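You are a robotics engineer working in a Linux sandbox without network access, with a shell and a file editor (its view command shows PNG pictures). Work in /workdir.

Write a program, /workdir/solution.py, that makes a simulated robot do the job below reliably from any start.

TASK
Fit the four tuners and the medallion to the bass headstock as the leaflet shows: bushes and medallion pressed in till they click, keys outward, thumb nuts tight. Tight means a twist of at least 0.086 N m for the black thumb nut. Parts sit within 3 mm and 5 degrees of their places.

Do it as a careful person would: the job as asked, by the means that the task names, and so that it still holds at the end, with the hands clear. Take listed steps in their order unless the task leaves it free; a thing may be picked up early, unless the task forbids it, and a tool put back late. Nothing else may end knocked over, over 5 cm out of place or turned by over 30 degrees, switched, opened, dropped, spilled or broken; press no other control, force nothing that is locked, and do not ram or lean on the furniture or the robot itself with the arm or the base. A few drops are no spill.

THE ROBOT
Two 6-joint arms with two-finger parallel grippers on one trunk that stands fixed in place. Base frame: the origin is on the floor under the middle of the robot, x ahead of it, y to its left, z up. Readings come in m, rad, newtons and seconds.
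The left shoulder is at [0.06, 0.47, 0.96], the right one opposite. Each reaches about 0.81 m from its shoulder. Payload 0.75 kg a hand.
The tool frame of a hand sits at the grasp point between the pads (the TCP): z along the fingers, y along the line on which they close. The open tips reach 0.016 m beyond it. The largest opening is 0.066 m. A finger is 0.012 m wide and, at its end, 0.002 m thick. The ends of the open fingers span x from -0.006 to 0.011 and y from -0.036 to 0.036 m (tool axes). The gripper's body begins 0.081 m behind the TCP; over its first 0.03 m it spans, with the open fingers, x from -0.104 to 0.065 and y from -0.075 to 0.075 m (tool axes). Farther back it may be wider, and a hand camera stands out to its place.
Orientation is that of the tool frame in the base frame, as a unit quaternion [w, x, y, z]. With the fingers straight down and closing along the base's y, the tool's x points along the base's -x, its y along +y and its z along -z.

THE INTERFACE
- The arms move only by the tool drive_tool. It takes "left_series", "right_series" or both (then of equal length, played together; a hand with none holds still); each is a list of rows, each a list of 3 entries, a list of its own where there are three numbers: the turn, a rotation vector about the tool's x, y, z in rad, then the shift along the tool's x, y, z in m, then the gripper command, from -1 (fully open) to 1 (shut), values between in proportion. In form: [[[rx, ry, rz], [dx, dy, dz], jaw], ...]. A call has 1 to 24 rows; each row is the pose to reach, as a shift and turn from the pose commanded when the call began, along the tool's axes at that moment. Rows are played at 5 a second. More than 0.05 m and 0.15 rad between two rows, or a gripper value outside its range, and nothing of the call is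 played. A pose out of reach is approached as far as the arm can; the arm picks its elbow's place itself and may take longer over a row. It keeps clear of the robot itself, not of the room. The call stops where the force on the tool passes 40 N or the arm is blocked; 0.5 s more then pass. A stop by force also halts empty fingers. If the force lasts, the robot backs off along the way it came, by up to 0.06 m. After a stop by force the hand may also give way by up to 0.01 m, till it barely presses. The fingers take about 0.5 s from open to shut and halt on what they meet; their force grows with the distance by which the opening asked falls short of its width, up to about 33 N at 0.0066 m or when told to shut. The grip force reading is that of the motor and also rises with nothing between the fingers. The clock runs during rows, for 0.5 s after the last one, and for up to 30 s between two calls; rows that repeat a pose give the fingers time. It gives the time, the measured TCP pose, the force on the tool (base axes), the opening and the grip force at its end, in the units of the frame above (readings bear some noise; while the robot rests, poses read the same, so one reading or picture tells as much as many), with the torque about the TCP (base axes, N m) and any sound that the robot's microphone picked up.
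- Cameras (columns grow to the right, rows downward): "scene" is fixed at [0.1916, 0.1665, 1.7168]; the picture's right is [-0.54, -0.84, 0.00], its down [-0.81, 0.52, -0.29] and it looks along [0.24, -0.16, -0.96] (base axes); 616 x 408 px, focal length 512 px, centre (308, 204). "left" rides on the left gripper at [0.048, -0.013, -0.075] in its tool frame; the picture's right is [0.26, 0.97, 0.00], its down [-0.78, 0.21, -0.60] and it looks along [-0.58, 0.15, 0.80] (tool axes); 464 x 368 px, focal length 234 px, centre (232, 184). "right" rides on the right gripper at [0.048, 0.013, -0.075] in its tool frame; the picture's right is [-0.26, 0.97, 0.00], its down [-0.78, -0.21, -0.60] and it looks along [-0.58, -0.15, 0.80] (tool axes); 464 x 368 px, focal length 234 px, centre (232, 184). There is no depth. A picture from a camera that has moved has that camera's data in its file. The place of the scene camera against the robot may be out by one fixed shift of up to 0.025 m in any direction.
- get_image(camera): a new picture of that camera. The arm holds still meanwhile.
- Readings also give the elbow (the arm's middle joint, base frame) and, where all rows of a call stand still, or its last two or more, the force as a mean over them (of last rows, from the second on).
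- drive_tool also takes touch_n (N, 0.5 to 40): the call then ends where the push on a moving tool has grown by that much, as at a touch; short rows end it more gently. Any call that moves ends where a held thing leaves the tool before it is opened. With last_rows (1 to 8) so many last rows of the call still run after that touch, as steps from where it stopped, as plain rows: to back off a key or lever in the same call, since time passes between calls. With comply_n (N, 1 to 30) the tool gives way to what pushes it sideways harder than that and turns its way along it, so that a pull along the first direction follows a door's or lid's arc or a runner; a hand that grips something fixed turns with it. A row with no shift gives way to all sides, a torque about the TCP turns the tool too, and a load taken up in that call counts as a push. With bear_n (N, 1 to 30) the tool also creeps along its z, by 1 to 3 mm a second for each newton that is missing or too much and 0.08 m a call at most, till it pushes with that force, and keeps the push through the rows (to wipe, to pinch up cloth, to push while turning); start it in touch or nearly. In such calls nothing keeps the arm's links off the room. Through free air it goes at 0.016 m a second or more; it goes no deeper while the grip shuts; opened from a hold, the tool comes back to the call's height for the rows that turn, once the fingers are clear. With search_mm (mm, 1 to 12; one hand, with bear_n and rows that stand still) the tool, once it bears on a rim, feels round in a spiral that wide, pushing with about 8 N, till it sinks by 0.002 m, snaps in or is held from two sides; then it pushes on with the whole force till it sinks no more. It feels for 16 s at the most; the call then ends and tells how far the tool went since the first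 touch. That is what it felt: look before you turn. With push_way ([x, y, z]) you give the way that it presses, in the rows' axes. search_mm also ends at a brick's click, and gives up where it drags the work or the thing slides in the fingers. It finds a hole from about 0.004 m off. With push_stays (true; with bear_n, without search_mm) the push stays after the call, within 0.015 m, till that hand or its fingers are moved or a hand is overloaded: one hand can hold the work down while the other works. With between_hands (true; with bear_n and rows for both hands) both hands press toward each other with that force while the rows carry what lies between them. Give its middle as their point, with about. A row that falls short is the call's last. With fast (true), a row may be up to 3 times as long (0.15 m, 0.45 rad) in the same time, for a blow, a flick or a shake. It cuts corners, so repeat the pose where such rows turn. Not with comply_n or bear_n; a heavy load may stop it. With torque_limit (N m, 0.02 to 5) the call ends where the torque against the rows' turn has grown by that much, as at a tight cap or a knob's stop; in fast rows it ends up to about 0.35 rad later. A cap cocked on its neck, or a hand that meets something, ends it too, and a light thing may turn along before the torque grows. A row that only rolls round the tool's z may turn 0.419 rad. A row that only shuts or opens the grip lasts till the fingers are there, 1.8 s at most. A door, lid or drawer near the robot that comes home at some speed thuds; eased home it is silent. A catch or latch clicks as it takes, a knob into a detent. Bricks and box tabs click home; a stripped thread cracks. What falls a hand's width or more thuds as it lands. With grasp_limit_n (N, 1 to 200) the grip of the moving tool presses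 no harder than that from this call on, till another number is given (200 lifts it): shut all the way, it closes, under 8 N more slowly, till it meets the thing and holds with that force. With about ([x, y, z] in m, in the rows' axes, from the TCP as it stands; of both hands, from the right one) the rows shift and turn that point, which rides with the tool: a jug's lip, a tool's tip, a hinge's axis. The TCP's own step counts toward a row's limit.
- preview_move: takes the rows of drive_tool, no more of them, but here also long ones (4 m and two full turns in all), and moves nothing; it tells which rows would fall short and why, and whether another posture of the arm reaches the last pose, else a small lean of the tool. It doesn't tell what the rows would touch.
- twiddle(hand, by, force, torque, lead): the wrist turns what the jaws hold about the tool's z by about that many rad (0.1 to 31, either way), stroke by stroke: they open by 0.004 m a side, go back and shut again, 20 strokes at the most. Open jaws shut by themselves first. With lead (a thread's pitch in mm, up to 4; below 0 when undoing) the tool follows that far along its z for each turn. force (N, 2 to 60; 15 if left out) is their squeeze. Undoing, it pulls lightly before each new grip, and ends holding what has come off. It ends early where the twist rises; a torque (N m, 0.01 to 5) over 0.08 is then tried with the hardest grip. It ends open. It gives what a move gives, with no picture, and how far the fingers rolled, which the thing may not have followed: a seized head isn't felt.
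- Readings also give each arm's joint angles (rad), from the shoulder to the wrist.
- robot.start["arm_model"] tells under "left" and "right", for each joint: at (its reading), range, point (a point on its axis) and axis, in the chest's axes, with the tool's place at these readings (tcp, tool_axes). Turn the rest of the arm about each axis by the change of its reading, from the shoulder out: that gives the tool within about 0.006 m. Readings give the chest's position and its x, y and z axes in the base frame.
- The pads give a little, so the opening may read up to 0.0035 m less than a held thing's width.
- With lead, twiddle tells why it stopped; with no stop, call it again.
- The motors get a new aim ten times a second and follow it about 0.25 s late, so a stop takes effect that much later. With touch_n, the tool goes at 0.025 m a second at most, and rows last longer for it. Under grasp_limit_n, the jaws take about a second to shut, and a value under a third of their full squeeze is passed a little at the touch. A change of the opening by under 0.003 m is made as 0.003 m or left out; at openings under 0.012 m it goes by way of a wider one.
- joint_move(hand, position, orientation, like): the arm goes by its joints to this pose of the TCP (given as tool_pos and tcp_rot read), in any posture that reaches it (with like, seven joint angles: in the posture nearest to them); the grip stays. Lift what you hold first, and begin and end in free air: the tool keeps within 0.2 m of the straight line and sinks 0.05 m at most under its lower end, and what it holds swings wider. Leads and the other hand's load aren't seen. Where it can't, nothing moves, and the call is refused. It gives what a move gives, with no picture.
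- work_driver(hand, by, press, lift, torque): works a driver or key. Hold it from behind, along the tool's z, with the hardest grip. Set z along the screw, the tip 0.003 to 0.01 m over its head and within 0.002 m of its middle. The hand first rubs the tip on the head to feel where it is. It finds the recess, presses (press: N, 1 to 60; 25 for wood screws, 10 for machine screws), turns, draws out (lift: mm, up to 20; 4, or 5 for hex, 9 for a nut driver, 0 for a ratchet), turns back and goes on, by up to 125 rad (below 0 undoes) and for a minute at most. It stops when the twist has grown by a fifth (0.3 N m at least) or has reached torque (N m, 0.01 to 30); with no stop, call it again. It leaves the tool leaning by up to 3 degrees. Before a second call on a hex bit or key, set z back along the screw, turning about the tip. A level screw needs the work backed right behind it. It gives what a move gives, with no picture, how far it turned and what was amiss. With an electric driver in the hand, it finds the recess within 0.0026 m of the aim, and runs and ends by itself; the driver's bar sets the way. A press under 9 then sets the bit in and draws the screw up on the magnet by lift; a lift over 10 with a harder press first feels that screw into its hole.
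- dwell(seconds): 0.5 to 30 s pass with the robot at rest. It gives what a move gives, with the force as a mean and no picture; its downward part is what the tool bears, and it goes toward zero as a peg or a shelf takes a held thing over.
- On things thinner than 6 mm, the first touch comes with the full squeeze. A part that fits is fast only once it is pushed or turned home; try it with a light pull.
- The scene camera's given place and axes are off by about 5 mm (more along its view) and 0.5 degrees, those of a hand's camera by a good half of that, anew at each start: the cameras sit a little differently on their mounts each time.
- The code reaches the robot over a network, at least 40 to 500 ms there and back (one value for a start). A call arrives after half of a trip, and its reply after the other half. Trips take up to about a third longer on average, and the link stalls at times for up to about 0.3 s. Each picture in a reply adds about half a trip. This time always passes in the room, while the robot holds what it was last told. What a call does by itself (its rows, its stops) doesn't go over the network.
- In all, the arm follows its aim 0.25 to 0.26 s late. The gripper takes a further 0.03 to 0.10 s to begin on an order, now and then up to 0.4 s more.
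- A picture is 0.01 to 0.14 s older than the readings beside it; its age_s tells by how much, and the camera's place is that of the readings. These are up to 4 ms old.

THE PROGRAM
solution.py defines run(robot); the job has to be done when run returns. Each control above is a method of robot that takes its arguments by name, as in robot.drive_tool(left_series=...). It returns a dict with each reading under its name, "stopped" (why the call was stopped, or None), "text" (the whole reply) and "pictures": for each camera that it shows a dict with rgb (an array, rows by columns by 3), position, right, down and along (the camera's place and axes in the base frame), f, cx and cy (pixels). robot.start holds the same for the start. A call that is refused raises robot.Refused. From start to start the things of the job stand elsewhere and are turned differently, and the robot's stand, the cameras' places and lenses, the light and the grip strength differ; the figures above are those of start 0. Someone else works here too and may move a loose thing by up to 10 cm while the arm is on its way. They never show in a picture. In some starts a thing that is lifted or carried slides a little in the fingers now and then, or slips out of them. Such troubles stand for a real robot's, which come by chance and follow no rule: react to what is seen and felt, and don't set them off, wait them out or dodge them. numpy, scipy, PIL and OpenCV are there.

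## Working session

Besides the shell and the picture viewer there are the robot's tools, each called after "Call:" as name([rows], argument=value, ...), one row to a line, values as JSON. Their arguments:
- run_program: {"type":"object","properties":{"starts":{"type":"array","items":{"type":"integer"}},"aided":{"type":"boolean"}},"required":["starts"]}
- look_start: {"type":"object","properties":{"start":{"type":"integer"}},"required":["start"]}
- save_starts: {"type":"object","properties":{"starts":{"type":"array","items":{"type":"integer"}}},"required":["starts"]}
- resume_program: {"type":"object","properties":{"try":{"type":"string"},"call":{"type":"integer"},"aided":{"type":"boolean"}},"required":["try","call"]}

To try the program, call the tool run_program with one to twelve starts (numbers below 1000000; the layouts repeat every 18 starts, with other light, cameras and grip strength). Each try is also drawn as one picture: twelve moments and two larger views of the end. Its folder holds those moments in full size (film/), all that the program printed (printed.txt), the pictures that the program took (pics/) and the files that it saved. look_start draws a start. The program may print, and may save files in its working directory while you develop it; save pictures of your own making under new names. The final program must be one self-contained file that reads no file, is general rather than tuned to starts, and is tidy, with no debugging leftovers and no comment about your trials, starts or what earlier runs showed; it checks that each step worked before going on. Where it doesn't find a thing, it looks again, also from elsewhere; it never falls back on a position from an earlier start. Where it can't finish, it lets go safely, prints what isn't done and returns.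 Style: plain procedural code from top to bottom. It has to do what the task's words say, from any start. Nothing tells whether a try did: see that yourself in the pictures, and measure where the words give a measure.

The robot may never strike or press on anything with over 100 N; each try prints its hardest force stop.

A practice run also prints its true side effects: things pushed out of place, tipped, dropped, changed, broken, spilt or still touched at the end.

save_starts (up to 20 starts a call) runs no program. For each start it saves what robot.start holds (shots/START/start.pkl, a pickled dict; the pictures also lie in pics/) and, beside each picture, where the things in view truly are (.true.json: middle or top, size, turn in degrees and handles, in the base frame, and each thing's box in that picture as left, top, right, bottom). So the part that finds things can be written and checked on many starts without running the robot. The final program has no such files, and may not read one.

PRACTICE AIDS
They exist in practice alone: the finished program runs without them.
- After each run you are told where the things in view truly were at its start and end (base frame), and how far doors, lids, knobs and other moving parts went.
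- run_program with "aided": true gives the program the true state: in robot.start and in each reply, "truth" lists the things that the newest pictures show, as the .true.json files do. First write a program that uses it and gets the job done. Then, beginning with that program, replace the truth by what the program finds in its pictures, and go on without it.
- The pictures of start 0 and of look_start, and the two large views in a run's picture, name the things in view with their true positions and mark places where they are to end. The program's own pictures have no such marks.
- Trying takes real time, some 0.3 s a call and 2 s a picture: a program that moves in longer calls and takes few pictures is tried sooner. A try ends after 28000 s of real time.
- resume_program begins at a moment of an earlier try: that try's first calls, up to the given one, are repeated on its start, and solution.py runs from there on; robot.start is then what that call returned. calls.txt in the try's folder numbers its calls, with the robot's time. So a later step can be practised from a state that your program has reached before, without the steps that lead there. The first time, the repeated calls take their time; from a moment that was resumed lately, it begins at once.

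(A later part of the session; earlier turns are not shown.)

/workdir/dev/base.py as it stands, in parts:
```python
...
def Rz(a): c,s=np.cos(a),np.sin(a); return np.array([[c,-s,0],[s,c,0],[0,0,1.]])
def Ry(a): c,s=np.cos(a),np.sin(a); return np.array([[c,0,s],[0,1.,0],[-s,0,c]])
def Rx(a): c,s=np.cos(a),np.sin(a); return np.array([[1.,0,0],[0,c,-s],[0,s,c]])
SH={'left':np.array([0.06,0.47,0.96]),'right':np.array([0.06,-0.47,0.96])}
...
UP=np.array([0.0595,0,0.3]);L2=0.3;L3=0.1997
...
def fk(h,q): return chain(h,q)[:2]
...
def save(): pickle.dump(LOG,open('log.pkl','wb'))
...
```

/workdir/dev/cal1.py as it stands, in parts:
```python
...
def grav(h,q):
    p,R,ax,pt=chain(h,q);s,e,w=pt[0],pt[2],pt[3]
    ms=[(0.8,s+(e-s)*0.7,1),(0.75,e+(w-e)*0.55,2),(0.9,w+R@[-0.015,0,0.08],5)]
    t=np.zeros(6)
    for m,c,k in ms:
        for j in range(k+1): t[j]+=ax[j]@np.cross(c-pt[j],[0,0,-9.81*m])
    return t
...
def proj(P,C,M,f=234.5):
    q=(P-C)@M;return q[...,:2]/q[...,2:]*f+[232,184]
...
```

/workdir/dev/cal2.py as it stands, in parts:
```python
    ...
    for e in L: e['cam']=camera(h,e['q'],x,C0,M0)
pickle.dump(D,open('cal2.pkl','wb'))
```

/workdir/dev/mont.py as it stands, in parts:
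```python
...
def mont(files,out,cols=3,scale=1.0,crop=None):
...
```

View /workdir/v/m.png

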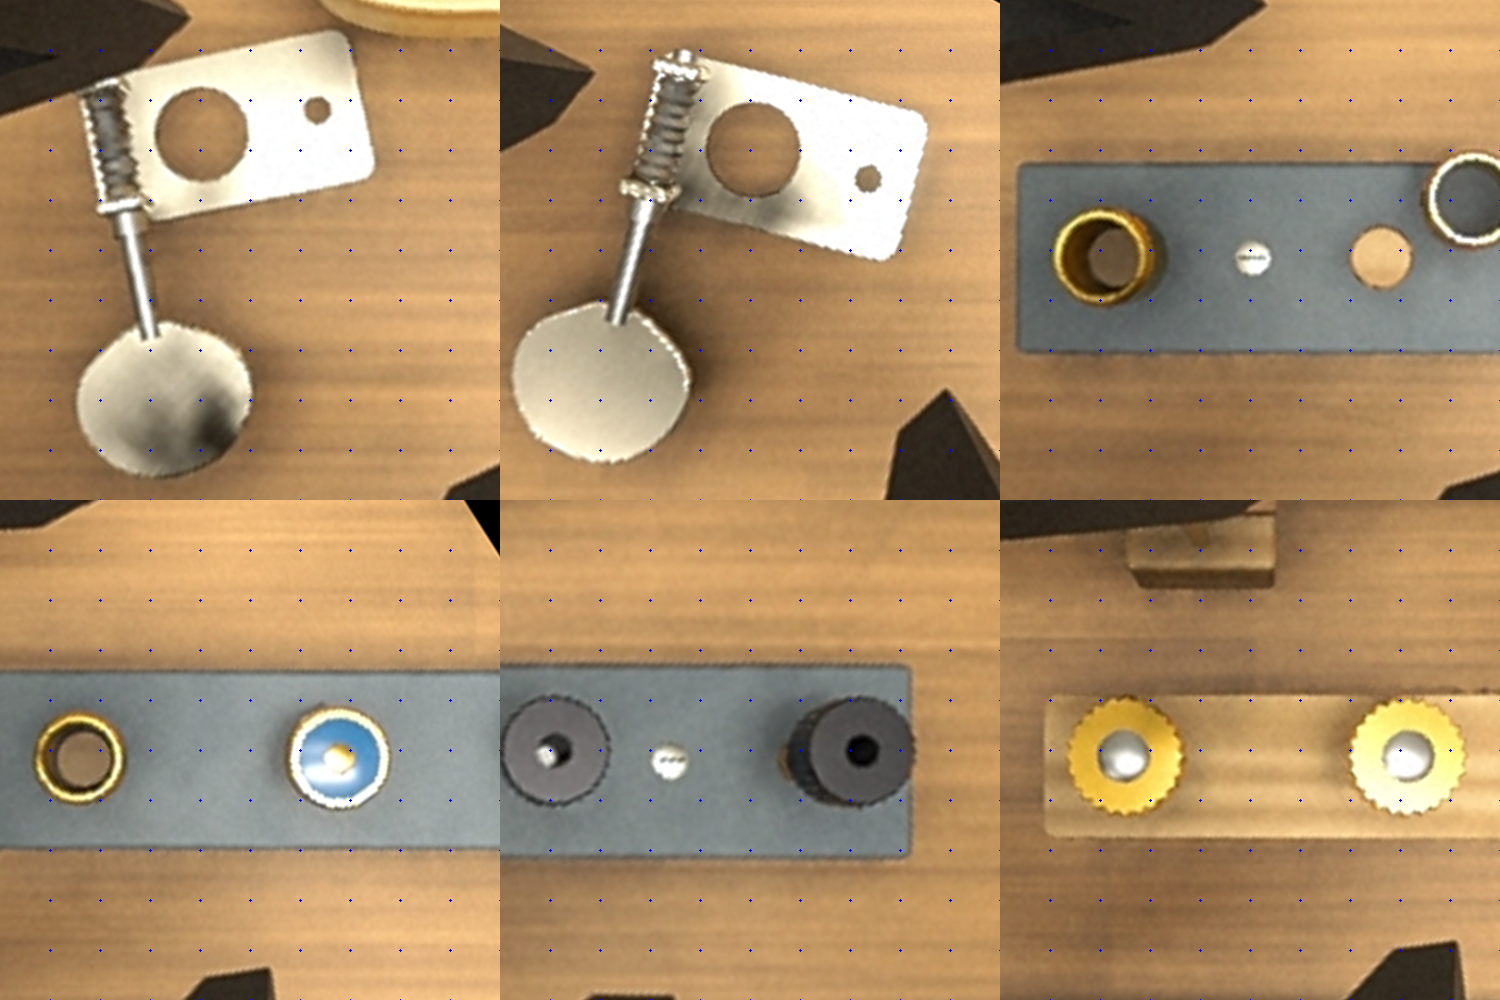

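```bash
cd /workdir/dev; cat > cal3.py <<'E'
from cal1 import *
from scipy.interpolate import PchipInterpolator, CubicSpline
D=pickle.load(open('cal2.pkl','rb'))
O=np.array([(817,323),(775,329),(745,345),(718,373),(690,395),(650,406),(600,408),(500,409),(400,410),(280,410.5),(200,411),(160,411),(125,409),(95,399),(77,378),(70,345),(75,300),(79,255),(74,215),(66,175),(70,130),(80,102),(100,81),(125,71),(160,69),(200,69),(280,69.5),(400,70),(500,71),(600,72),(650,74),(690,87),(720,111),(745,138),(775,153),(817,157)])
O=np.stack([(240-O[:,1])*0.25,(400-O[:,0])*0.25],1)
tt=np.r_[0,np.cumsum(np.linalg.norm(np.diff(O,axis=0),axis=1))];ON=CubicSpline(tt,O)(tt,1)@[[0,1],[-1,0]]
LUM=np.array([.4,.5,.1]);BLUE=np.array([-1,0,1.])
def ring(c,r,n,z=0):
    a=np.arange(n)*2*np.pi/n;N=np.stack([np.cos(a),np.sin(a),0*a],1);return np.r_[c[:2],z]+N*r,N
def line(a,b,n,z):
    a=np.r_[a,z];b=np.r_[b,z];d=(b-a)/np.linalg.norm(b-a);return a+(b-a)*np.linspace(0,1,n)[:,None],np.tile([d[1],-d[0],0],(n,1))
names=['hx','hy','hz','a','b','c','r','my','mr','sx0','sx1','sy0','sy1','sz','nr','nz','pr','pz','br','bz']
G0=np.r_[[531,65,790,21,35,10,8.8,-87,2.8,342,380,-243,205,750,9,776,11,792,7.3,764],np.zeros(len(O))]
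def model(g):
    hx,hy,hz,a,b,c,r,my,mr,sx0,sx1,sy0,sy1,sz,nr,nz,pr,pz,br,bz=g[:20];o=np.array([hx,hy,hz]);E=[]
    for x,y in((a,b-c),(a,-b-c),(-a,b+c),(-a,c-b)):
        P,N=ring([x,y],r,32);E.append((P+o,N,-LUM,0))
    P,N=ring([0,my],mr,12);E.append((P+o,N,-LUM,1))
    cs=CubicSpline(tt,O+ON*g[20:,None]);s=np.arange(2,tt[-1]-2,3.);T=cs(s,1);T/=np.linalg.norm(T,axis=1)[:,None]
    E.append((np.c_[cs(s),0*s]+o,np.c_[-T[:,1],T[:,0],0*s],LUM,2))
    for p,q,n in(([sx1,-238],[sx1,200],90),([376,sy1],[346,sy1],12),([sx0,200],[sx0,-238],90),([346,sy0],[376,sy0],12)): E.append((*line(p,q,n,sz),BLUE,3))
    for k in range(4):
        E.append((*ring([361,-70-50*k],nr,20,nz),-BLUE-LUM*0.5,4));E.append((*ring([441,-69-54*k],pr,20,pz),LUM-BLUE*.5,5))
    return np.vstack([e[0] for e in E])*1e-3,np.vstack([e[1] for e in E]),np.vstack([np.tile(e[2],(len(e[0]),1)) for e in E]),np.concatenate([[e[3]]*len(e[0]) for e in E])
def edges(img,free,C,M,P,N,Dc,W):
    T=np.cross([0,0,1],N);u=proj(P,C,M);t=proj(P+T*1e-4,C,M)-u;n=t@[[0,1],[-1,0]];n/=np.linalg.norm(n,axis=1)[:,None]
    n*=np.sign(np.sum(n*(proj(P+N*1e-4,C,M)-u),1))[:,None]
    s=np.arange(-W-1,W+1.01,0.25);g=(u[:,None]+n[:,None]*s[:,None]-0.5).astype(np.float32)
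    pr=np.einsum('nsc,nc->ns',cv2.remap(img,g[...,0],g[...,1],cv2.INTER_CUBIC),Dc)
    ok=cv2.remap(free,g[...,0],g[...,1],cv2.INTER_NEAREST).min(1)>0
    sc=pr[:,:-6]-pr[:,6:];k=sc[:,1:-1].argmax(1)+1;i=np.arange(len(k));a,b,c=sc[i,k-1],sc[i,k],sc[i,k+1]
    d=s[k+3]+0.125*(a-c)/np.minimum(a-2*b+c,-1e-9)
    ok&=(b>=a)&(b>=c)&(b>8)&((P-C)@M[:,2]>0.02)
    return u+n*d[:,None],n,ok
keys=list(D);X=np.zeros((len(keys),24));g=G0.copy()
for k,key in enumerate(keys):
    L=D[key];dark=np.percentile([e['rgb'].max(2) for e in L],85,axis=0)<75
    free=(~cv2.dilate(dark.astype(np.uint8),np.ones((7,7))).astype(bool)).astype(np.uint8)
    for e in L: e['img']=cv2.GaussianBlur(e['rgb'].astype(np.float32),(0,0),0.7);e['free']=free;e['g']=grav(key[1],e['q'])
    for a,e in zip([L[0]]+L,L): e['dir']=np.sign(e['q']-a['q'])*(abs(e['q']-a['q'])>0.02)
def cam(h,e,x):
    C0,M0=e['mount'];p,R=fk(h,e['q']+x[:6]+x[12:18]*e['g']+x[18:24]*EXTRA(e));return p+R@(C0+x[6:9]),R@Rot.from_rotvec(x[9:12]).as_matrix()@M0
EXTRA={'none':lambda e:0,'dir':lambda e:e['dir'],'gain':lambda e:e['q']-[0,0.7,1,0,1,0],'sg':lambda e:np.tanh(e['g']/0.03)*[0,0,0,1,1,1]}[sys.argv[1]]
SIG=np.r_[[.04]*6,[.003]*3,[.006]*3,[.02]*6,[0.01]*6];GS=np.r_[[5]*20,[1]*len(O)]
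def resk(k,x,P):
    r=[]
    for e in D[keys[k]]:
        v,n,ok=e['obs'];r.append(np.sum((proj(P[ok],*cam(keys[k][1],e,x))-v[ok])*n[ok],1))
    return np.concatenate(r)
for W in(5,3,2,2):
    P,N,Dc,grp=model(g)
    for key in keys:
        for e in D[key]:
            v,n,ok=edges(e['img'],e['free'],*e['cam'],P,N,Dc,W)
            ray=P-e['cam'][0];dist=np.linalg.norm(ray,axis=1);face=np.sum(N*ray,1)/dist
            ok&=((grp<2)|(face>-0.05))&(dist<0.35)&(ray[:,2]/dist<-0.45)
            e['obs']=v,n,ok
    for it in range(6 if W==5 else 3):
        P=model(g)[0];dP=[model(g+np.eye(len(g))[i]*0.01)[0] for i in range(len(g))];n=X.size+len(g)
        H=np.diag(1/np.r_[np.tile(SIG,len(keys)),GS]**2);b=H@np.r_[X.ravel(),g-G0]
        for k in range(len(keys)):
            r=resk(k,X[k],P);J=np.zeros((len(r),n))
            for i in range(24): J[:,k*24+i]=(resk(k,X[k]+np.eye(24)[i]*1e-5,P)-r)/1e-5
            cams=[cam(keys[k][1],e,X[k]) for e in D[keys[k]]]
            for i in range(len(g)): J[:,X.size+i]=(np.concatenate([np.sum((proj(dP[i][e['obs'][2]],*c)-e['obs'][0][e['obs'][2]])*e['obs'][1][e['obs'][2]],1) for e,c in zip(D[keys[k]],cams)])-r)/0.01
            sc=max(0.4,2*np.median(abs(r)));w=1/(1+(r/sc)**2)/0.8**2
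            H+=J.T@(J*w[:,None]);b+=J.T@(w*r)
        d=-np.linalg.solve(H,b);X+=d[:X.size].reshape(X.shape);g+=d[X.size:]
    for k,key in enumerate(keys):
        for e in D[key]: e['cam']=cam(key[1],e,X[k])
sd=np.sqrt(np.diag(np.linalg.inv(H)));P=model(g)[0]
np.set_printoptions(precision=2)
for k,key in enumerate(keys):
    r=resk(k,X[k],P);x=X[k];s=sd[k*24:]
    print(key,len(r),'med %.3f'%np.median(abs(r)),'off',np.degrees(x[:6]),'cam',x[6:9]*1e3,'+-',s[6:9]*1e3,np.degrees(x[9:12]),'\n     flex',np.degrees(x[12:18]),'extra',np.degrees(x[18:]))
    for e in D[key]: e['x']=x;del e['img']
print({n:round(float(v),2) for n,v in zip(names,g)});print((O+ON*g[20:,None]).round(1).tolist())
pickle.dump(D,open(f'cal3_{sys.argv[1]}.pkl','wb'))
E
export OMP_NUM_THREADS=1; (python3 cal3.py none > none.txt; python3 cal3.py gain > gain.txt) & (python3 cal3.py dir > dir.txt;python3 cal3.py sg > sg.txt); wait; cat none.txt; for f in dir gain sg; do echo $f; head -12 $f.txt | grep -A1 left | sed 's/off.*//' ; done
```

```text
('007_start0', 'left') 4734 med 0.360 off [-1.49 -0.3   1.2   4.29 -2.03 -0.77] cam [-1.59  0.27  1.28] +- [0.11 0.28 0.35] [ 0.06  0.01 -0.02] 
     flex [ 0.   -0.01 -0.03  0.12  0.33 -3.3 ] extra [0. 0. 0. 0. 0. 0.]
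('007_start0', 'right') 2111 med 0.302 off [-0.45 -0.39  0.02  0.87  1.28  2.21] cam [-0.63  5.1   6.48] +- [0.17 0.3  0.52] [ 0.15 -0.01 -0.01] 
     flex [ 0.    0.01 -0.05 -0.33  1.02  0.27] extra [0. 0. 0. 0. 0. 0.]
('007_start1', 'left') 4546 med 0.383 off [ 1.2  -0.26  0.17 -2.09  0.39 -4.36] cam [-3.52  0.68 10.12] +- [0.11 0.27 0.34] [-0.21 -0.02 -0.1 ] 
     flex [ 0.   -0.04  0.17  0.78  0.31  4.11] extra [0. 0. 0. 0. 0. 0.]
('007_start1', 'right') 2263 med 0.438 off [-0.04  1.41 -0.8   2.35 -1.45 -0.63] cam [ -1.15  -1.64 -13.69] +- [0.17 0.3  0.48] [-0.21  0.9   0.  ] 
     flex [ 0.   -0.06  0.24 -3.87 -4.07 -1.37] extra [0. 0. 0. 0. 0. 0.]
('007_start8', 'left') 4728 med 0.336 off [-0.23 -0.07 -0.21  1.84  1.01  0.96] cam [-1.21  0.85  5.44] +- [0.11 0.29 0.36] [-0.46 -0.3   0.02] 
     flex [ 0.   -0.03  0.05  1.84  1.61 -0.1 ] extra [0. 0. 0. 0. 0. 0.]
('007_start8', 'right') 2185 med 0.254 off [ 0.71 -0.62  1.14 -1.45 -1.12 -1.35] cam [-2.49 -2.59  7.34] +- [0.15 0.28 0.48] [ 0.06 -0.02 -0.01] 
     flex [ 0.    0.02 -0.12  0.3   0.1  -1.19] extra [0. 0. 0. 0. 0. 0.]
{'hx': 532.98, 'hy': 64.27, 'hz': 782.31, 'a': 21.11, 'b': 35.12, 'c': 9.99, 'r': 8.85, 'my': -87.37, 'mr': 2.8, 'sx0': 341.86, 'sx1': 379.82, 'sy0': -242.85, 'sy1': 202.25, 'sz': 746.38, 'nr': 9.68, 'nz': 767.74, 'pr': 10.79, 'pz': 790.05, 'br': 7.3, 'bz': 764.0}
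[[-21.0, -104.2], [-22.9, -93.9], [-26.8, -86.7], [-34.1, -80.4], [-39.0, -72.6], [-41.3, -62.5], [-42.0, -50.0], [-42.6, -25.0], [-42.7, -0.0], [-42.8, 30.0], [-43.1, 50.0], [-43.2, 60.0], [-42.5, 68.8], [-39.9, 76.4], [-34.6, 81.0], [-26.3, 82.6], [-15.1, 80.8], [-3.8, 80.4], [6.1, 82.0], [16.2, 83.7], [27.5, 82.5], [34.4, 79.8], [39.5, 74.8], [42.0, 68.7], [43.0, 60.0], [42.9, 50.0], [42.7, 30.0], [42.7, -0.0], [42.8, -25.0], [42.6, -50.0], [41.9, -62.6], [39.2, -73.0], [33.4, -81.2], [26.8, -87.3], [23.0, -94.1], [21.2, -104.2]]
dir
('007_start0', 'left') 4752 med 0.330 
     flex [ 0.    0.   -0.04  0.12  0.47 -2.3 ] extra [-0.02 -0.03  0.   -0.21  0.03 -0.01]
--
('007_start1', 'left') 4581 med 0.368 
     flex [ 0.   -0.04  0.13  0.7   0.29  1.94] extra [0.01 0.   0.02 0.6  0.02 0.07]
--
('007_start8', 'left') 4734 med 0.311 
     flex [ 0.   -0.03  0.03  1.65  1.48 -0.64] extra [-0.01  0.01  0.02  0.17  0.01  0.07]
gain
('007_start0', 'left') 4746 med 0.324 
     flex [ 0.    0.07 -0.1   0.12  0.17 -1.18] extra [-0.34 -0.47 -0.1   0.43 -0.24 -0.02]
--
('007_start1', 'left') 4544 med 0.324 
     flex [0.   0.06 0.17 0.93 0.4  1.94] extra [ 0.1  -0.36  0.07  1.41 -0.05  0.01]
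--
('007_start8', 'left') 4750 med 0.304 
     flex [ 0.    0.14  0.15  1.71  0.87 -0.11] extra [-0.24 -0.54  0.4   0.23  0.12  0.01]
sg
('007_start0', 'left') 4759 med 0.349 
     flex [ 0.    0.   -0.01  1.03  0.62 -0.01] extra [ 0.    0.    0.   -0.07 -0.02 -0.42]
--
('007_start1', 'left') 4562 med 0.365 
     flex [ 0.   -0.04  0.18 -0.36  0.23  0.12] extra [ 0.    0.    0.    0.12 -0.    0.51]
--
('007_start8', 'left') 4735 med 0.332 
     flex [ 0.   -0.03  0.05  1.21  1.59  0.03] extra [ 0.    0.    0.    0.07  0.01 -0.06]
```

```bash
cd /workdir/dev; python3 - <<'E'
s=open('cal3.py').read()
head=s[:s.index('for W in(5,3,2,2)')].replace("cal2.pkl","cal3_none.pkl").replace('sys.argv[1]',"'none'")
open('cal4h.py','w').write(head)
E
cat > cal4.py <<'E'
from cal4h import *
from mont import mont
txt=open('none.txt').read().split('\n');g=G0.copy();g[:20]=list(eval(txt[-3]).values());g[20:]=np.sum((np.array(eval(txt[-2]))-O)*ON,1)
P,N,Dc,grp=model(g);ims=[]
for i in(2,16,13,19):
    e=D[keys[0]][i];v,n,ok=e['obs'];u=proj(P,*e['cam']);im=cv2.resize(e['rgb'][...,::-1],None,fx=2,fy=2,interpolation=cv2.INTER_CUBIC)
    r=np.sum((v-u)*n,1)
    for a,b,c in zip(u[ok],n[ok],r[ok]):
        cv2.line(im,tuple((a*2).astype(int)),tuple((a*2+b*c*20).astype(int)),(0,0,255),1);cv2.circle(im,tuple((a*2).astype(int)),1,(0,255,0),-1)
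    ims.append(im)
mont(ims,'/workdir/v/m.png',2)
E
python3 cal4.py
```

```text
(no output)
```

View /workdir/v/m.png

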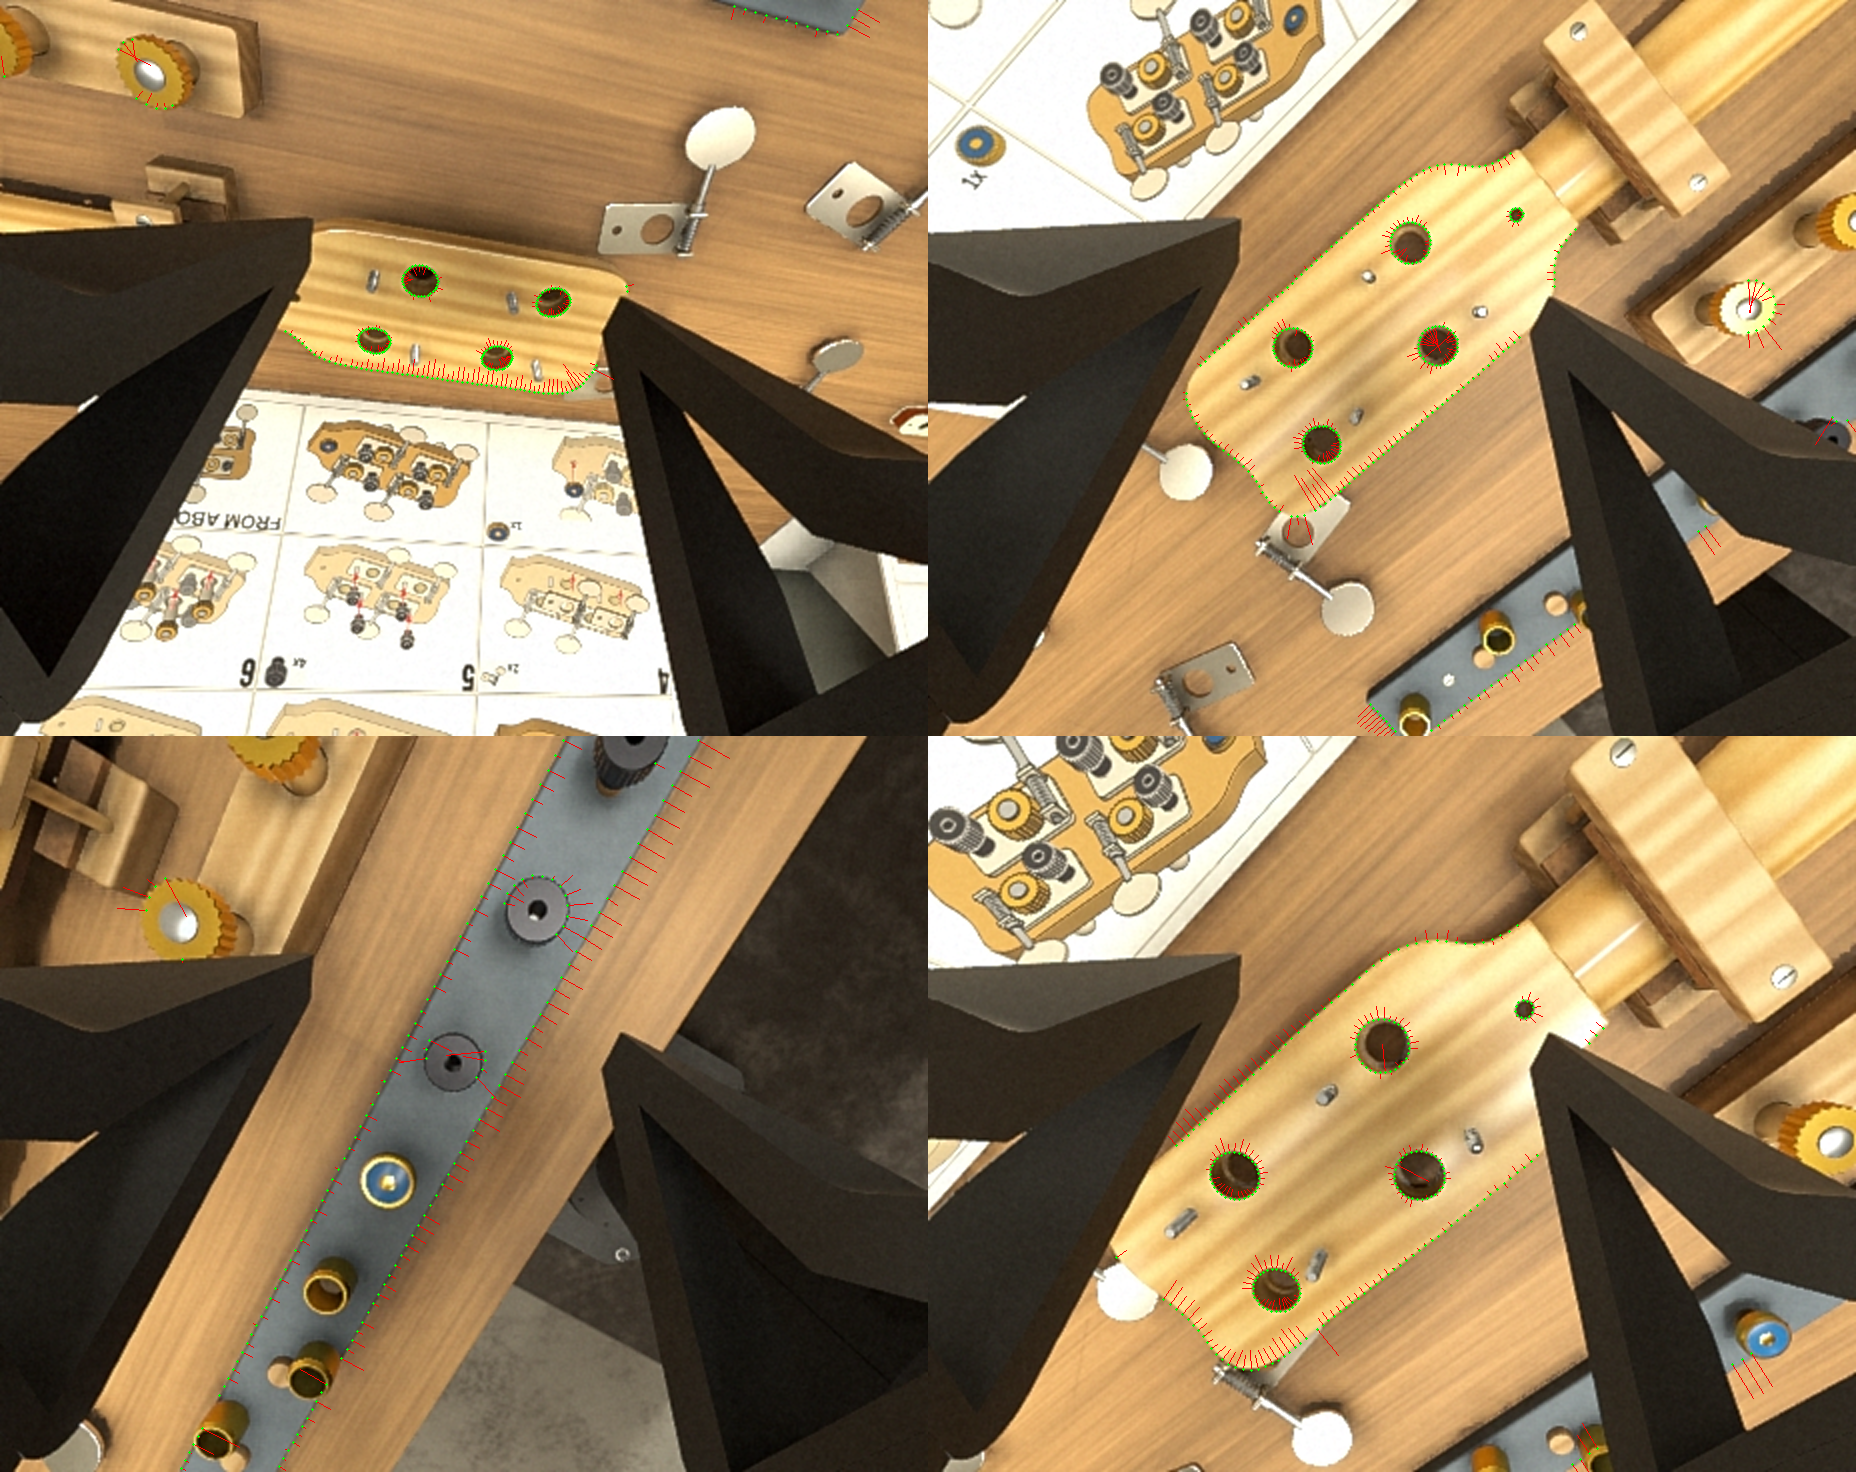

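```bash
cd /workdir/dev; python3 - <<'E'
s=open('cal4h.py').read().replace("cal3_none.pkl","cal2.pkl").replace("-BLUE-LUM*0.5,4","-LUM,4").replace("LUM-BLUE*.5,5","BLUE,5").replace("750,9,776,11,792","750,2.7,776,4.8,792").replace("nr,20,nz","nr,10,nz").replace("pr,20,pz","pr,12,pz")
open('cal5h.py','w').write(s)
E
cat > cal5.py <<'E'
from cal5h import *
import cal5h
NS=np.radians([0.1,0.1,0.1,0.5,0.2,0.5]);SIG=np.r_[[.04]*6,[.003]*3,[.006]*3,np.radians([1e-3,.3,.3,1,1,1e-3]),0.02,0.05];X=np.zeros((len(keys),20))
def cam(h,e,x,dq):
    C0,M0=e['mount'];p,R=fk(h,e['q']+x[:6]+x[12:18]*e['g']+dq);return p+R@(C0+x[6:9]),R@Rot.from_rotvec(x[9:12]).as_matrix()@M0
LENS=[0,0]
def proj(P,C,M):
    q=(P-C)@M;a=q[...,:2]/q[...,2:];return a*234.5*(1+LENS[0]+LENS[1]*np.minimum((a*a).sum(-1,keepdims=True),2))+[232,184]
cal5h.proj=proj
def res(e,P,c,x):
    LENS[:]=x[18:];v,n,ok=e['obs'];return np.sum((proj(P[ok],*c)-v[ok])*n[ok],1)
for key in keys:
    for e in D[key]: e['dq']=np.zeros(6)
for W in(6,6,4,3,2,2):
    P,N,Dc,grp=model(g)
    for k,key in enumerate(keys):
        LENS[:]=X[k,18:]
        for e in D[key]:
            v,n,ok=edges(e['img'],e['free'],*e['cam'],P,N,Dc,W)
            ray=P-e['cam'][0];dist=np.linalg.norm(ray,axis=1);face=np.sum(N*ray,1)/dist
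            ok&=((grp<2)|(grp>3)|(face>0.0))&(dist<0.35)&(ray[:,2]/dist<-0.5)&((grp<4)|(dist<0.22))
            e['obs']=v,n,ok
    for it in range(4 if W==6 else 2):
        P=model(g)[0];dP=[model(g+np.eye(len(g))[i]*0.01)[0] for i in range(len(g))];n=X.size+len(g)
        H=np.diag(1/np.r_[np.tile(SIG,len(keys)),GS]**2);b=H@np.r_[X.ravel(),g-G0];keep=[]
        for k,key in enumerate(keys):
            h=key[1];x=X[k];idx=np.r_[k*20:k*20+20,X.size:n]
            for e in D[key]:
                c=cam(h,e,x,e['dq']);r=res(e,P,c,x);e['res']=r
                if not len(r): continue
                J=np.array([(res(e,P,cam(h,e,x+d,e['dq']),x+d)-r)/1e-5 for d in np.eye(20)*1e-5]+[(res(e,p,c,x)-r)/0.01 for p in dP]).T
                K=np.array([(res(e,P,cam(h,e,x,e['dq']+d),x)-r)/1e-5 for d in np.eye(6)*1e-5]).T
                sc=max(0.3,2*np.median(abs(r)));w=1/(1+(r/sc)**2)/0.5**2
                A=np.linalg.inv(K.T@(K*w[:,None])+np.diag(1/NS**2));B=K.T@(J*w[:,None]);a=K.T@(w*r)+e['dq']/NS**2;e['sd']=np.sqrt(np.diag(A))
                H[np.ix_(idx,idx)]+=J.T@(J*w[:,None])-B.T@A@B;b[idx]+=J.T@(w*r)-B.T@A@a;keep.append((e,A,B,a,idx))
        d=-np.linalg.solve(H,b);X+=d[:X.size].reshape(X.shape);g+=d[X.size:]
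        for e,A,B,a,idx in keep: e['dq']-=A@(a+B@d[idx])
    for k,key in enumerate(keys):
        for e in D[key]: e['cam']=cam(key[1],e,X[k],e['dq'])
sd=np.sqrt(np.diag(np.linalg.inv(H)))
np.set_printoptions(precision=2,formatter={'float':lambda x:'%5.2f'%x})
for k,key in enumerate(keys):
    r=np.concatenate([e['res'] for e in D[key]]);x=X[k];s=sd[k*20:]
    print(key,len(r),'med %.3f'%np.median(abs(r)),'off',np.degrees(x[:6]),'cam',x[6:9]*1e3,'+-',s[6:9]*1e3,np.degrees(x[9:12]),'\n     flex',np.degrees(x[12:18]),'lens%',x[18:]*100)
    for e in D[key]: e['x']=x;del e['img']
print({n:round(float(v),2) for n,v in zip(names,g)});print((O+ON*g[20:,None]).round(1).tolist())
for a,b,c in zip(D[keys[0]],D[keys[2]],D[keys[4]]): print(a['q'][3:],a['g'][[3,5]],np.degrees(a['dq']),np.degrees(b['dq']),np.degrees(c['dq']))
pickle.dump(D,open(f'cal5.pkl','wb'))
E
time python3 cal5.py
```

```text
('007_start0', 'left') 4761 med 0.170 off [-1.86 -1.29  1.57  5.16 -1.79 -1.55] cam [-1.14 -0.51  2.56] +- [ 0.27  0.35  0.58] [ 0.01 -0.11 -0.03] 
     flex [ 0.00  0.08 -0.14  0.17  0.00  0.00] lens% [ 0.12 -0.02]
('007_start0', 'right') 1884 med 0.203 off [-0.73 -0.23  0.26  1.33  1.60  1.66] cam [-0.90  4.08  4.53] +- [ 0.39  0.44  0.98] [ 0.07  0.04 -0.01] 
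     flex [ 0.00  0.04 -0.24 -0.26  0.56  0.00] lens% [-0.64 -0.11]
('007_start1', 'left') 4636 med 0.208 off [ 1.40 -0.38  1.38 -2.55  0.80 -3.64] cam [-3.12  2.02  7.53] +- [ 0.25  0.34  0.53] [ 0.03 -0.07 -0.09] 
     flex [ 0.00  0.03 -0.32 -0.02 -0.09 -0.00] lens% [-0.38 -0.14]
('007_start1', 'right') 1984 med 0.168 off [-0.02  1.41 -2.30  2.27 -2.74 -0.58] cam [-1.73 -1.31 -4.07] +- [ 0.36  0.44  1.09] [-0.04  0.26 -0.00] 
     flex [ 0.00 -0.30  1.20  0.07 -2.21 -0.00] lens% [-0.22 -0.14]
('007_start8', 'left') 4695 med 0.192 off [-0.23  0.24  0.71  1.92  1.60  1.11] cam [-0.58  1.70 -0.20] +- [ 0.26  0.36  0.55] [-0.18 -0.28  0.01] 
     flex [ 0.00  0.05 -0.49  0.07  0.20  0.00] lens% [-0.41 -0.17]
('007_start8', 'right') 1913 med 0.152 off [ 0.77 -0.31  0.50 -1.65 -1.07 -1.11] cam [-2.54 -2.41  5.81] +- [ 0.36  0.43  0.95] [ 0.10  0.00 -0.01] 
     flex [ 0.00 -0.01  0.03  0.01 -0.34  0.00] lens% [-0.07 -0.11]
{'hx': 533.4, 'hy': 63.63, 'hz': 783.98, 'a': 21.1, 'b': 35.14, 'c': 10.03, 'r': 8.87, 'my': -87.42, 'mr': 2.82, 'sx0': 342.3, 'sx1': 379.95, 'sy0': -241.84, 'sy1': 202.5, 'sz': 748.46, 'nr': 2.47, 'nz': 775.76, 'pr': 5.06, 'pz': 792.64, 'br': 7.3, 'bz': 764.0}
[[-21.1, -104.2], [-22.9, -94.0], [-26.8, -86.7], [-34.0, -80.3], [-39.0, -72.6], [-41.3, -62.5], [-42.0, -50.0], [-42.6, -25.0], [-42.7, -0.0], [-42.8, 30.0], [-43.1, 50.0], [-43.2, 60.0], [-42.5, 68.8], [-40.0, 76.4], [-34.6, 81.1], [-26.3, 82.8], [-15.0, 81.0], [-3.8, 80.5], [6.1, 82.1], [16.2, 83.9], [27.5, 82.7], [34.5, 80.0], [39.7, 75.0], [42.3, 68.8], [43.2, 60.0], [43.1, 50.0], [42.7, 30.0], [42.8, -0.0], [42.8, -25.0], [42.5, -50.0], [41.9, -62.6], [39.2, -73.0], [33.4, -81.3], [26.7, -87.3], [22.9, -94.1], [21.0, -104.2]]
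[-0.00  1.55 -0.78] [-0.09  0.00] [-0.06 -0.00  0.00 -0.35  0.01  0.28] [ 0.03  0.07  0.05  0.17  0.04 -0.09] [ 0.02  0.13  0.09 -0.03  0.06  0.08]
[-0.00  1.38 -0.44] [-0.05  0.00] [-0.02 -0.01  0.00 -0.39  0.02  0.11] [ 0.04 -0.02  0.01  0.13  0.07 -0.09] [ 0.00  0.00  0.03  0.03  0.13  0.23]
[-0.00  1.62 -0.79] [-0.09  0.00] [-0.06 -0.02 -0.02 -0.16 -0.02  0.35] [ 0.03 -0.01  0.01  0.08  0.02  0.01] [ 0.01 -0.01 -0.00  0.01  0.04  0.23]
[ 0.00  0.88 -0.01] [-0.00 -0.00] [-0.01 -0.02  0.03  0.34  0.06 -0.18] [-0.00  0.08 -0.07 -0.25 -0.04  0.21] [ 0.00  0.05 -0.02 -0.11  0.02  0.16]
[ 0.00  1.04 -0.00] [-0.00  0.00] [ 0.00 -0.06 -0.00  0.40  0.12 -0.12] [-0.06  0.03 -0.04 -0.25 -0.22  0.20] [-0.06 -0.03 -0.05  0.06 -0.13  0.02]
[-0.01  0.46  0.01] [ 0.00 -0.00] [ 0.02 -0.02 -0.02  0.06 -0.03 -0.04] [ 0.05 -0.00  0.02  0.20  0.05 -0.10] [ 0.02 -0.02 -0.02  0.01 -0.03 -0.08]
[ 0.01  0.83 -0.00] [-0.00  0.00] [ 0.02  0.11  0.00  0.37 -0.06 -0.19] [-0.03  0.02  0.07 -0.12  0.17  0.02] [ 0.03  0.06  0.04  0.07  0.08  0.02]
[ 0.00  1.09 -1.57] [-0.13 -0.02] [-0.06  0.02  0.01 -0.27  0.12  0.14] [ 0.03  0.04  0.08  0.22  0.01 -0.20] [-0.01  0.07  0.13  0.01  0.14 -0.10]
[-0.00  0.71 -2.93] [-0.02 -0.01] [-0.07 -0.02  0.02 -0.06  0.10 -0.11] [ 0.08  0.11  0.05 -0.05 -0.04  0.12] [ 0.04  0.10  0.13 -0.14  0.13  0.09]
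[ 0.00  0.39 -2.94] [-0.02 -0.01] [ 0.06 -0.06 -0.01  0.07  0.18 -0.18] [-0.01  0.01 -0.04  0.01 -0.13  0.11] [ 0.03 -0.03  0.02 -0.01  0.07  0.07]
[-0.01  0.59 -2.92] [-0.02 -0.00] [-0.02 -0.01  0.03 -0.23  0.09  0.04] [-0.07 -0.04  0.04 -0.36  0.18  0.60] [ 0.01  0.01 -0.00  0.05 -0.02 -0.09]
[ 0.01  0.30 -2.95] [-0.02 -0.01] [ 0.06  0.05  0.00 -0.00  0.01 -0.30] [ 0.12 -0.07 -0.04  0.37 -0.08 -0.07] [ 0.13 -0.11 -0.02  0.31  0.03 -0.20]
[ 0.01  0.49 -2.94] [-0.02 -0.01] [ 0.08  0.12  0.01  0.18 -0.08 -0.31] [ 0.03 -0.02  0.03 -0.03  0.08  0.07] [ 0.04  0.03  0.01  0.17 -0.02 -0.10]
[ 0.00  0.75 -2.93] [-0.03 -0.01] [ 0.05  0.23 -0.02  0.07 -0.30 -0.07] [ 0.05 -0.08  0.10 -0.10  0.30  0.05] [ 0.06 -0.01  0.09  0.01  0.14  0.05]
[ 0.01  0.72 -2.93] [-0.03 -0.02] [ 0.06  0.25  0.03  0.36 -0.29 -0.12] [ 0.00 -0.03  0.08 -0.23  0.24  0.07] [ 0.05  0.03  0.04  0.00  0.05  0.08]
[ 0.01  0.71 -2.94] [-0.03 -0.02] [ 0.01  0.15 -0.01  0.31 -0.06 -0.21] [-0.03 -0.02  0.02 -0.15  0.17  0.09] [ 0.01  0.01 -0.00 -0.08  0.09  0.08]
[-0.00  0.84 -2.93] [-0.03 -0.01] [-0.06 -0.05  0.01  0.14  0.09 -0.07] [-0.04  0.05  0.02 -0.08 -0.03 -0.12] [-0.04  0.02  0.07 -0.14 -0.02 -0.00]
[ 0.00  0.76 -2.93] [-0.02 -0.01] [-0.04 -0.11  0.07  0.19  0.09 -0.28] [ 0.05 -0.00  0.03 -0.10 -0.13  0.04] [-0.05 -0.11  0.10  0.20 -0.01 -0.26]
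[ 0.00  0.89 -2.94] [-0.03 -0.01] [ 0.02 -0.03 -0.03  0.02  0.05  0.02] [-0.02 -0.05  0.07  0.01 -0.12 -0.14] [ 0.00 -0.05  0.03 -0.09 -0.04 -0.01]
[ 0.00  1.06 -2.93] [-0.03 -0.01] [ 0.01 -0.06 -0.01 -0.01  0.10  0.21] [-0.04  0.01 -0.09 -0.05 -0.09 -0.11] [-0.02 -0.00 -0.10 -0.09 -0.18 -0.00]
[ 0.00  0.89 -2.94] [-0.03 -0.01] [ 0.01 -0.14  0.07  0.08  0.06 -0.02] [ 0.01  0.04 -0.09 -0.11 -0.07 -0.10] [-0.07 -0.05 -0.05 -0.00 -0.03 -0.19]
[ 0.00  0.96 -2.94] [-0.03 -0.01] [-0.03 -0.12  0.07 -0.05  0.08  0.03] [-0.00  0.01 -0.02 -0.05 -0.12 -0.08] [-0.06 -0.01 -0.05 -0.01 -0.00 -0.15]
[-0.00  0.89 -2.93] [-0.03 -0.01] [ 0.06 -0.00  0.01  0.07  0.02  0.18] [-0.09  0.02 -0.08  0.01 -0.14 -0.05] [ 0.02  0.01 -0.10 -0.15 -0.12  0.19]
[ 0.00  1.35 -2.93] [-0.03 -0.00] [ 0.03 -0.06 -0.05 -0.36 -0.04  0.27] [ 0.00 -0.06 -0.06  0.16 -0.01 -0.16] [ 0.02 -0.05 -0.09 -0.10 -0.06  0.07]
[-0.00  1.35 -1.57] [-0.13 -0.01] [-0.02 -0.03 -0.02 -0.09  0.01  0.16] [ 0.04 -0.03 -0.04 -0.02 -0.12  0.04] [ 0.01 -0.01 -0.07 -0.07 -0.06  0.10]
[-0.00  1.35 -0.00] [ 0.00 -0.00] [-0.05 -0.03 -0.01  0.09 -0.08  0.10] [-0.07  0.04 -0.00  0.07 -0.13 -0.04] [-0.09  0.06 -0.03  0.14 -0.18 -0.02]
[-0.00  1.36  1.57] [ 0.13  0.01] [ 0.02 -0.02 -0.06 -0.24 -0.22  0.10] [-0.07 -0.05 -0.02  0.17  0.12 -0.29] [-0.05 -0.01 -0.07  0.03 -0.06 -0.15]
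[-0.00  1.35  2.79] [ 0.05  0.00] [-0.01 -0.06 -0.09 -0.29 -0.06  0.15] [-0.02 -0.04 -0.06  0.21  0.03 -0.17] [-0.02 -0.06 -0.09  0.01 -0.01 -0.06]
real	0m12.156s
user	0m21.597s
sys	0m0.402s
```

```bash
cd /workdir/dev; python3 - <<'E'
s=open('cal5.py').read()
s=s.replace("0.02,0.05];X=np.zeros((len(keys),20))","1e-5,1e-5,np.radians([2,1,1,1,1]),[0.002]*4];X=np.zeros((len(keys),29));GS[[3,4,5,7]]=0.001")
s=s.replace("p,R=fk(h,e['q']+x[:6]+x[12:18]*e['g']+dq);","q=e['q']+x[:6]+x[12:18]*e['g']+dq;R1=Rx(x[21])@Ry(x[22])@Rz(q[0])@Rx(x[23])@Ry(q[1]);R2=R1@Ry(q[2])@Rx(x[24]);R4=R2@Rz(q[3])@Ry(q[4])@Rx(x[20]);R=R4@Rz(q[5]);p=SH[h]+R1@UP+R2[:,2]*(L2+x[25])+R[:,2]*L3+R4@[x[26],x[27],0]+[0,0,x[28]];")
s=s.replace("x[18:];","x[18:20];").replace("X[k,18:]","X[k,18:20]").replace("k*20:k*20+20","k*29:k*29+29").replace("np.eye(20)","np.eye(29)").replace("sd[k*20:]","sd[k*29:]").replace("'lens%',x[18:]*100","'ex',np.degrees(x[20:25]),x[25:]*1e3,'+-',np.degrees(s[20:25])")
s=s.replace("for a,b,c in zip(D[keys[0]],D[keys[2]],D[keys[4]]): print","print([np.degrees(np.std([e['dq'] for e in D[k]],0)) for k in keys])\nfor a,b,c in list(zip(D[keys[0]],D[keys[2]],D[keys[4]]))[::2]: print").replace(";print((O+ON*g[20:,None]).round(1).tolist())",";np.save('outline.npy',O+ON*g[20:,None])")
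open('cal6.py','w').write(s)
E
python3 cal6.py
```

```text
/workdir/dev/cal6.py:25: RuntimeWarning: divide by zero encountered in divide
  H=np.diag(1/np.r_[np.tile(SIG,len(keys)),GS]**2);b=H@np.r_[X.ravel(),g-G0];keep=[]
/workdir/dev/cal6.py:25: RuntimeWarning: invalid value encountered in matmul
  H=np.diag(1/np.r_[np.tile(SIG,len(keys)),GS]**2);b=H@np.r_[X.ravel(),g-G0];keep=[]
Traceback (most recent call last):
  File "/workdir/dev/cal6.py", line 24, in <module>
    P=model(g)[0];dP=[model(g+np.eye(len(g))[i]*0.01)[0] for i in range(len(g))];n=X.size+len(g)
      ~~~~~^^^
  File "/workdir/dev/cal5h.py", line 19, in model
    cs=CubicSpline(tt,O+ON*g[20:,None]);s=np.arange(2,tt[-1]-2,3.);T=cs(s,1);T/=np.linalg.norm(T,axis=1)[:,None]
ValueError: `y` must contain only finite values.
```

```bash
cd /workdir/dev; sed -i 's/;GS\[\[3,4,5,7\]\]=0.001/;GS=GS*1.;GS[[3,4,5,7]]=0.001/' cal6.py; python3 cal6.py
```

```text
('007_start0', 'left') 4761 med 0.169 off [-1.47 -0.05  1.05  4.31 -2.01 -1.15] cam [-1.53 -0.24  2.25] +- [ 0.20  0.36  0.59] [-0.12 -0.07 -0.02] 
     flex [ 0.00  0.02  0.02  0.07 -0.12 -0.00] ex [-0.14  0.18 -0.98 -0.05  0.30] [ 0.13 -0.45 -2.06  0.66] +- [ 0.32  0.39  0.32  0.34  0.28]
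('007_start0', 'right') 1885 med 0.211 off [-0.24  1.12 -0.33  0.62  1.42  2.12] cam [-0.50  4.27  2.79] +- [ 0.29  0.45  1.14] [-0.02  0.07 -0.00] 
     flex [ 0.00 -0.02 -0.04 -0.13  0.12  0.00] ex [-0.17  0.95 -0.05 -0.01  0.41] [ 0.62  0.26 -1.68  1.26] +- [ 0.43  0.52  0.50  0.52  0.30]
('007_start1', 'left') 4639 med 0.203 off [ 1.04 -0.04  0.73 -2.29  0.47 -3.92] cam [-3.15  1.86  7.56] +- [ 0.19  0.34  0.56] [ 0.07 -0.06 -0.10] 
     flex [ 0.00 -0.01  0.00  0.02 -0.07  0.00] ex [ 0.29 -0.16 -0.03  0.10 -0.25] [ 1.40 -0.37  1.44  1.77] +- [ 0.32  0.37  0.33  0.34  0.27]
('007_start1', 'right') 2035 med 0.146 off [-0.51 -0.23 -0.63  2.09 -1.89 -0.54] cam [-1.21 -0.45  1.87] +- [ 0.30  0.44  1.24] [ 0.01 -0.06 -0.01] 
     flex [ 0.00 -0.11  0.24  0.16 -0.28 -0.00] ex [-0.61 -0.18  0.56 -0.72 -0.24] [-4.47  4.06  1.18 -1.17] +- [ 0.44  0.54  0.52  0.52  0.31]
('007_start8', 'left') 4698 med 0.183 off [-0.32 -0.24  0.09  1.62  1.18  1.08] cam [-0.63  1.78 -0.07] +- [ 0.19  0.36  0.57] [-0.19 -0.21  0.01] 
     flex [ 0.00  0.02 -0.01 -0.00  0.08 -0.00] ex [ 0.20  0.25 -0.03  0.28 -0.06] [ 1.71 -1.80  0.46  0.38] +- [ 0.33  0.39  0.34  0.35  0.28]
('007_start8', 'right') 1915 med 0.154 off [ 0.39 -0.26  0.44 -1.39 -0.94 -1.31] cam [-2.55 -2.22  5.19] +- [ 0.29  0.44  1.25] [ 0.14 -0.03 -0.01] 
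     flex [ 0.00  0.01 -0.05  0.07 -0.16 -0.00] ex [ 0.06 -0.05 -0.19 -0.06 -0.31] [-0.32  0.71  1.20 -1.56] +- [ 0.42  0.52  0.50  0.51  0.30]
{'hx': 533.01, 'hy': 62.93, 'hz': 783.91, 'a': 21.0, 'b': 35.0, 'c': 10.0, 'r': 8.84, 'my': -87.0, 'mr': 2.8, 'sx0': 342.36, 'sx1': 379.94, 'sy0': -241.66, 'sy1': 201.54, 'sz': 748.17, 'nr': 2.49, 'nz': 775.31, 'pr': 5.04, 'pz': 792.25, 'br': 7.3, 'bz': 764.0}
[array([ 0.03,  0.02,  0.05,  0.13,  0.10,  0.10]), array([ 0.03,  0.05,  0.05,  0.14,  0.04,  0.12]), array([ 0.05,  0.04,  0.05,  0.16,  0.13,  0.17]), array([ 0.06,  0.09,  0.09,  0.16,  0.27,  0.14]), array([ 0.05,  0.03,  0.03,  0.11,  0.06,  0.10]), array([ 0.03,  0.04,  0.03,  0.10,  0.04,  0.06])]
[-0.00  1.55 -0.78] [-0.09  0.00] [-0.01 -0.00 -0.01 -0.20 -0.04 -0.02] [ 0.00  0.01  0.00  0.15  0.07 -0.02] [ 0.01  0.01  0.02  0.07  0.02  0.05]
[-0.00  1.62 -0.79] [-0.09  0.00] [ 0.01 -0.01 -0.02 -0.20 -0.07  0.01] [ 0.01  0.01  0.02  0.17  0.05  0.07] [ 0.01 -0.03  0.00  0.10  0.07  0.05]
[ 0.00  1.04 -0.00] [-0.00  0.00] [-0.01  0.00  0.03  0.20  0.13 -0.23] [-0.04  0.02 -0.02 -0.12 -0.17  0.13] [-0.06 -0.03 -0.01  0.07 -0.01 -0.18]
[ 0.01  0.83 -0.00] [-0.00  0.00] [ 0.01 -0.01 -0.06  0.12 -0.14 -0.02] [ 0.00  0.00  0.08  0.03  0.21 -0.13] [ 0.06 -0.03  0.03  0.12  0.09 -0.01]
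[-0.00  0.71 -2.93] [-0.02 -0.01] [-0.00 -0.00 -0.00  0.08  0.08 -0.00] [ 0.02  0.07 -0.02 -0.07 -0.12  0.01] [ 0.03  0.03  0.03 -0.13  0.02  0.12]
[-0.01  0.59 -2.92] [-0.02 -0.00] [-0.03 -0.01  0.02 -0.17  0.07  0.17] [-0.08 -0.06  0.05 -0.50  0.24  0.65] [-0.02 -0.01  0.02 -0.17  0.08  0.12]
[ 0.01  0.49 -2.94] [-0.02 -0.01] [ 0.01 -0.00 -0.05  0.13 -0.13  0.01] [ 0.05  0.02  0.04 -0.02  0.05 -0.09] [ 0.05  0.07 -0.00  0.19 -0.08 -0.06]
[ 0.01  0.72 -2.93] [-0.03 -0.02] [ 0.04  0.01 -0.06  0.21 -0.21 -0.13] [ 0.11 -0.04  0.11 -0.27  0.26  0.12] [ 0.10 -0.02  0.06  0.09  0.10  0.03]
[-0.00  0.84 -2.93] [-0.03 -0.01] [-0.00  0.00  0.02  0.10  0.08 -0.03] [-0.05  0.03 -0.02 -0.02 -0.05 -0.13] [ 0.03  0.04  0.02 -0.18 -0.07  0.02]
[ 0.00  0.89 -2.94] [-0.03 -0.01] [ 0.04  0.00 -0.04 -0.01  0.06  0.04] [-0.02 -0.02  0.03  0.05 -0.11 -0.13] [ 0.01  0.00 -0.00 -0.06 -0.05 -0.01]
[ 0.00  0.89 -2.94] [-0.03 -0.01] [-0.03 -0.05  0.10  0.15  0.04 -0.07] [-0.03  0.01 -0.03 -0.02 -0.13 -0.17] [-0.09  0.02 -0.05 -0.04 -0.02 -0.20]
[-0.00  0.89 -2.93] [-0.03 -0.01] [ 0.05  0.01  0.00  0.03  0.04  0.06] [-0.06  0.03 -0.04  0.06 -0.08 -0.01] [ 0.06  0.03 -0.04 -0.12 -0.04  0.11]
[-0.00  1.35 -1.57] [-0.13 -0.01] [-0.02  0.03  0.00 -0.08 -0.05 -0.01] [ 0.01 -0.02 -0.02  0.05 -0.09  0.08] [-0.03 -0.00 -0.03  0.01 -0.07  0.00]
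[-0.00  1.36  1.57] [ 0.13  0.01] [ 0.04  0.03 -0.01 -0.21 -0.09 -0.01] [-0.05 -0.04 -0.00  0.17  0.11 -0.16] [-0.01 -0.02 -0.03  0.01  0.03 -0.11]
```

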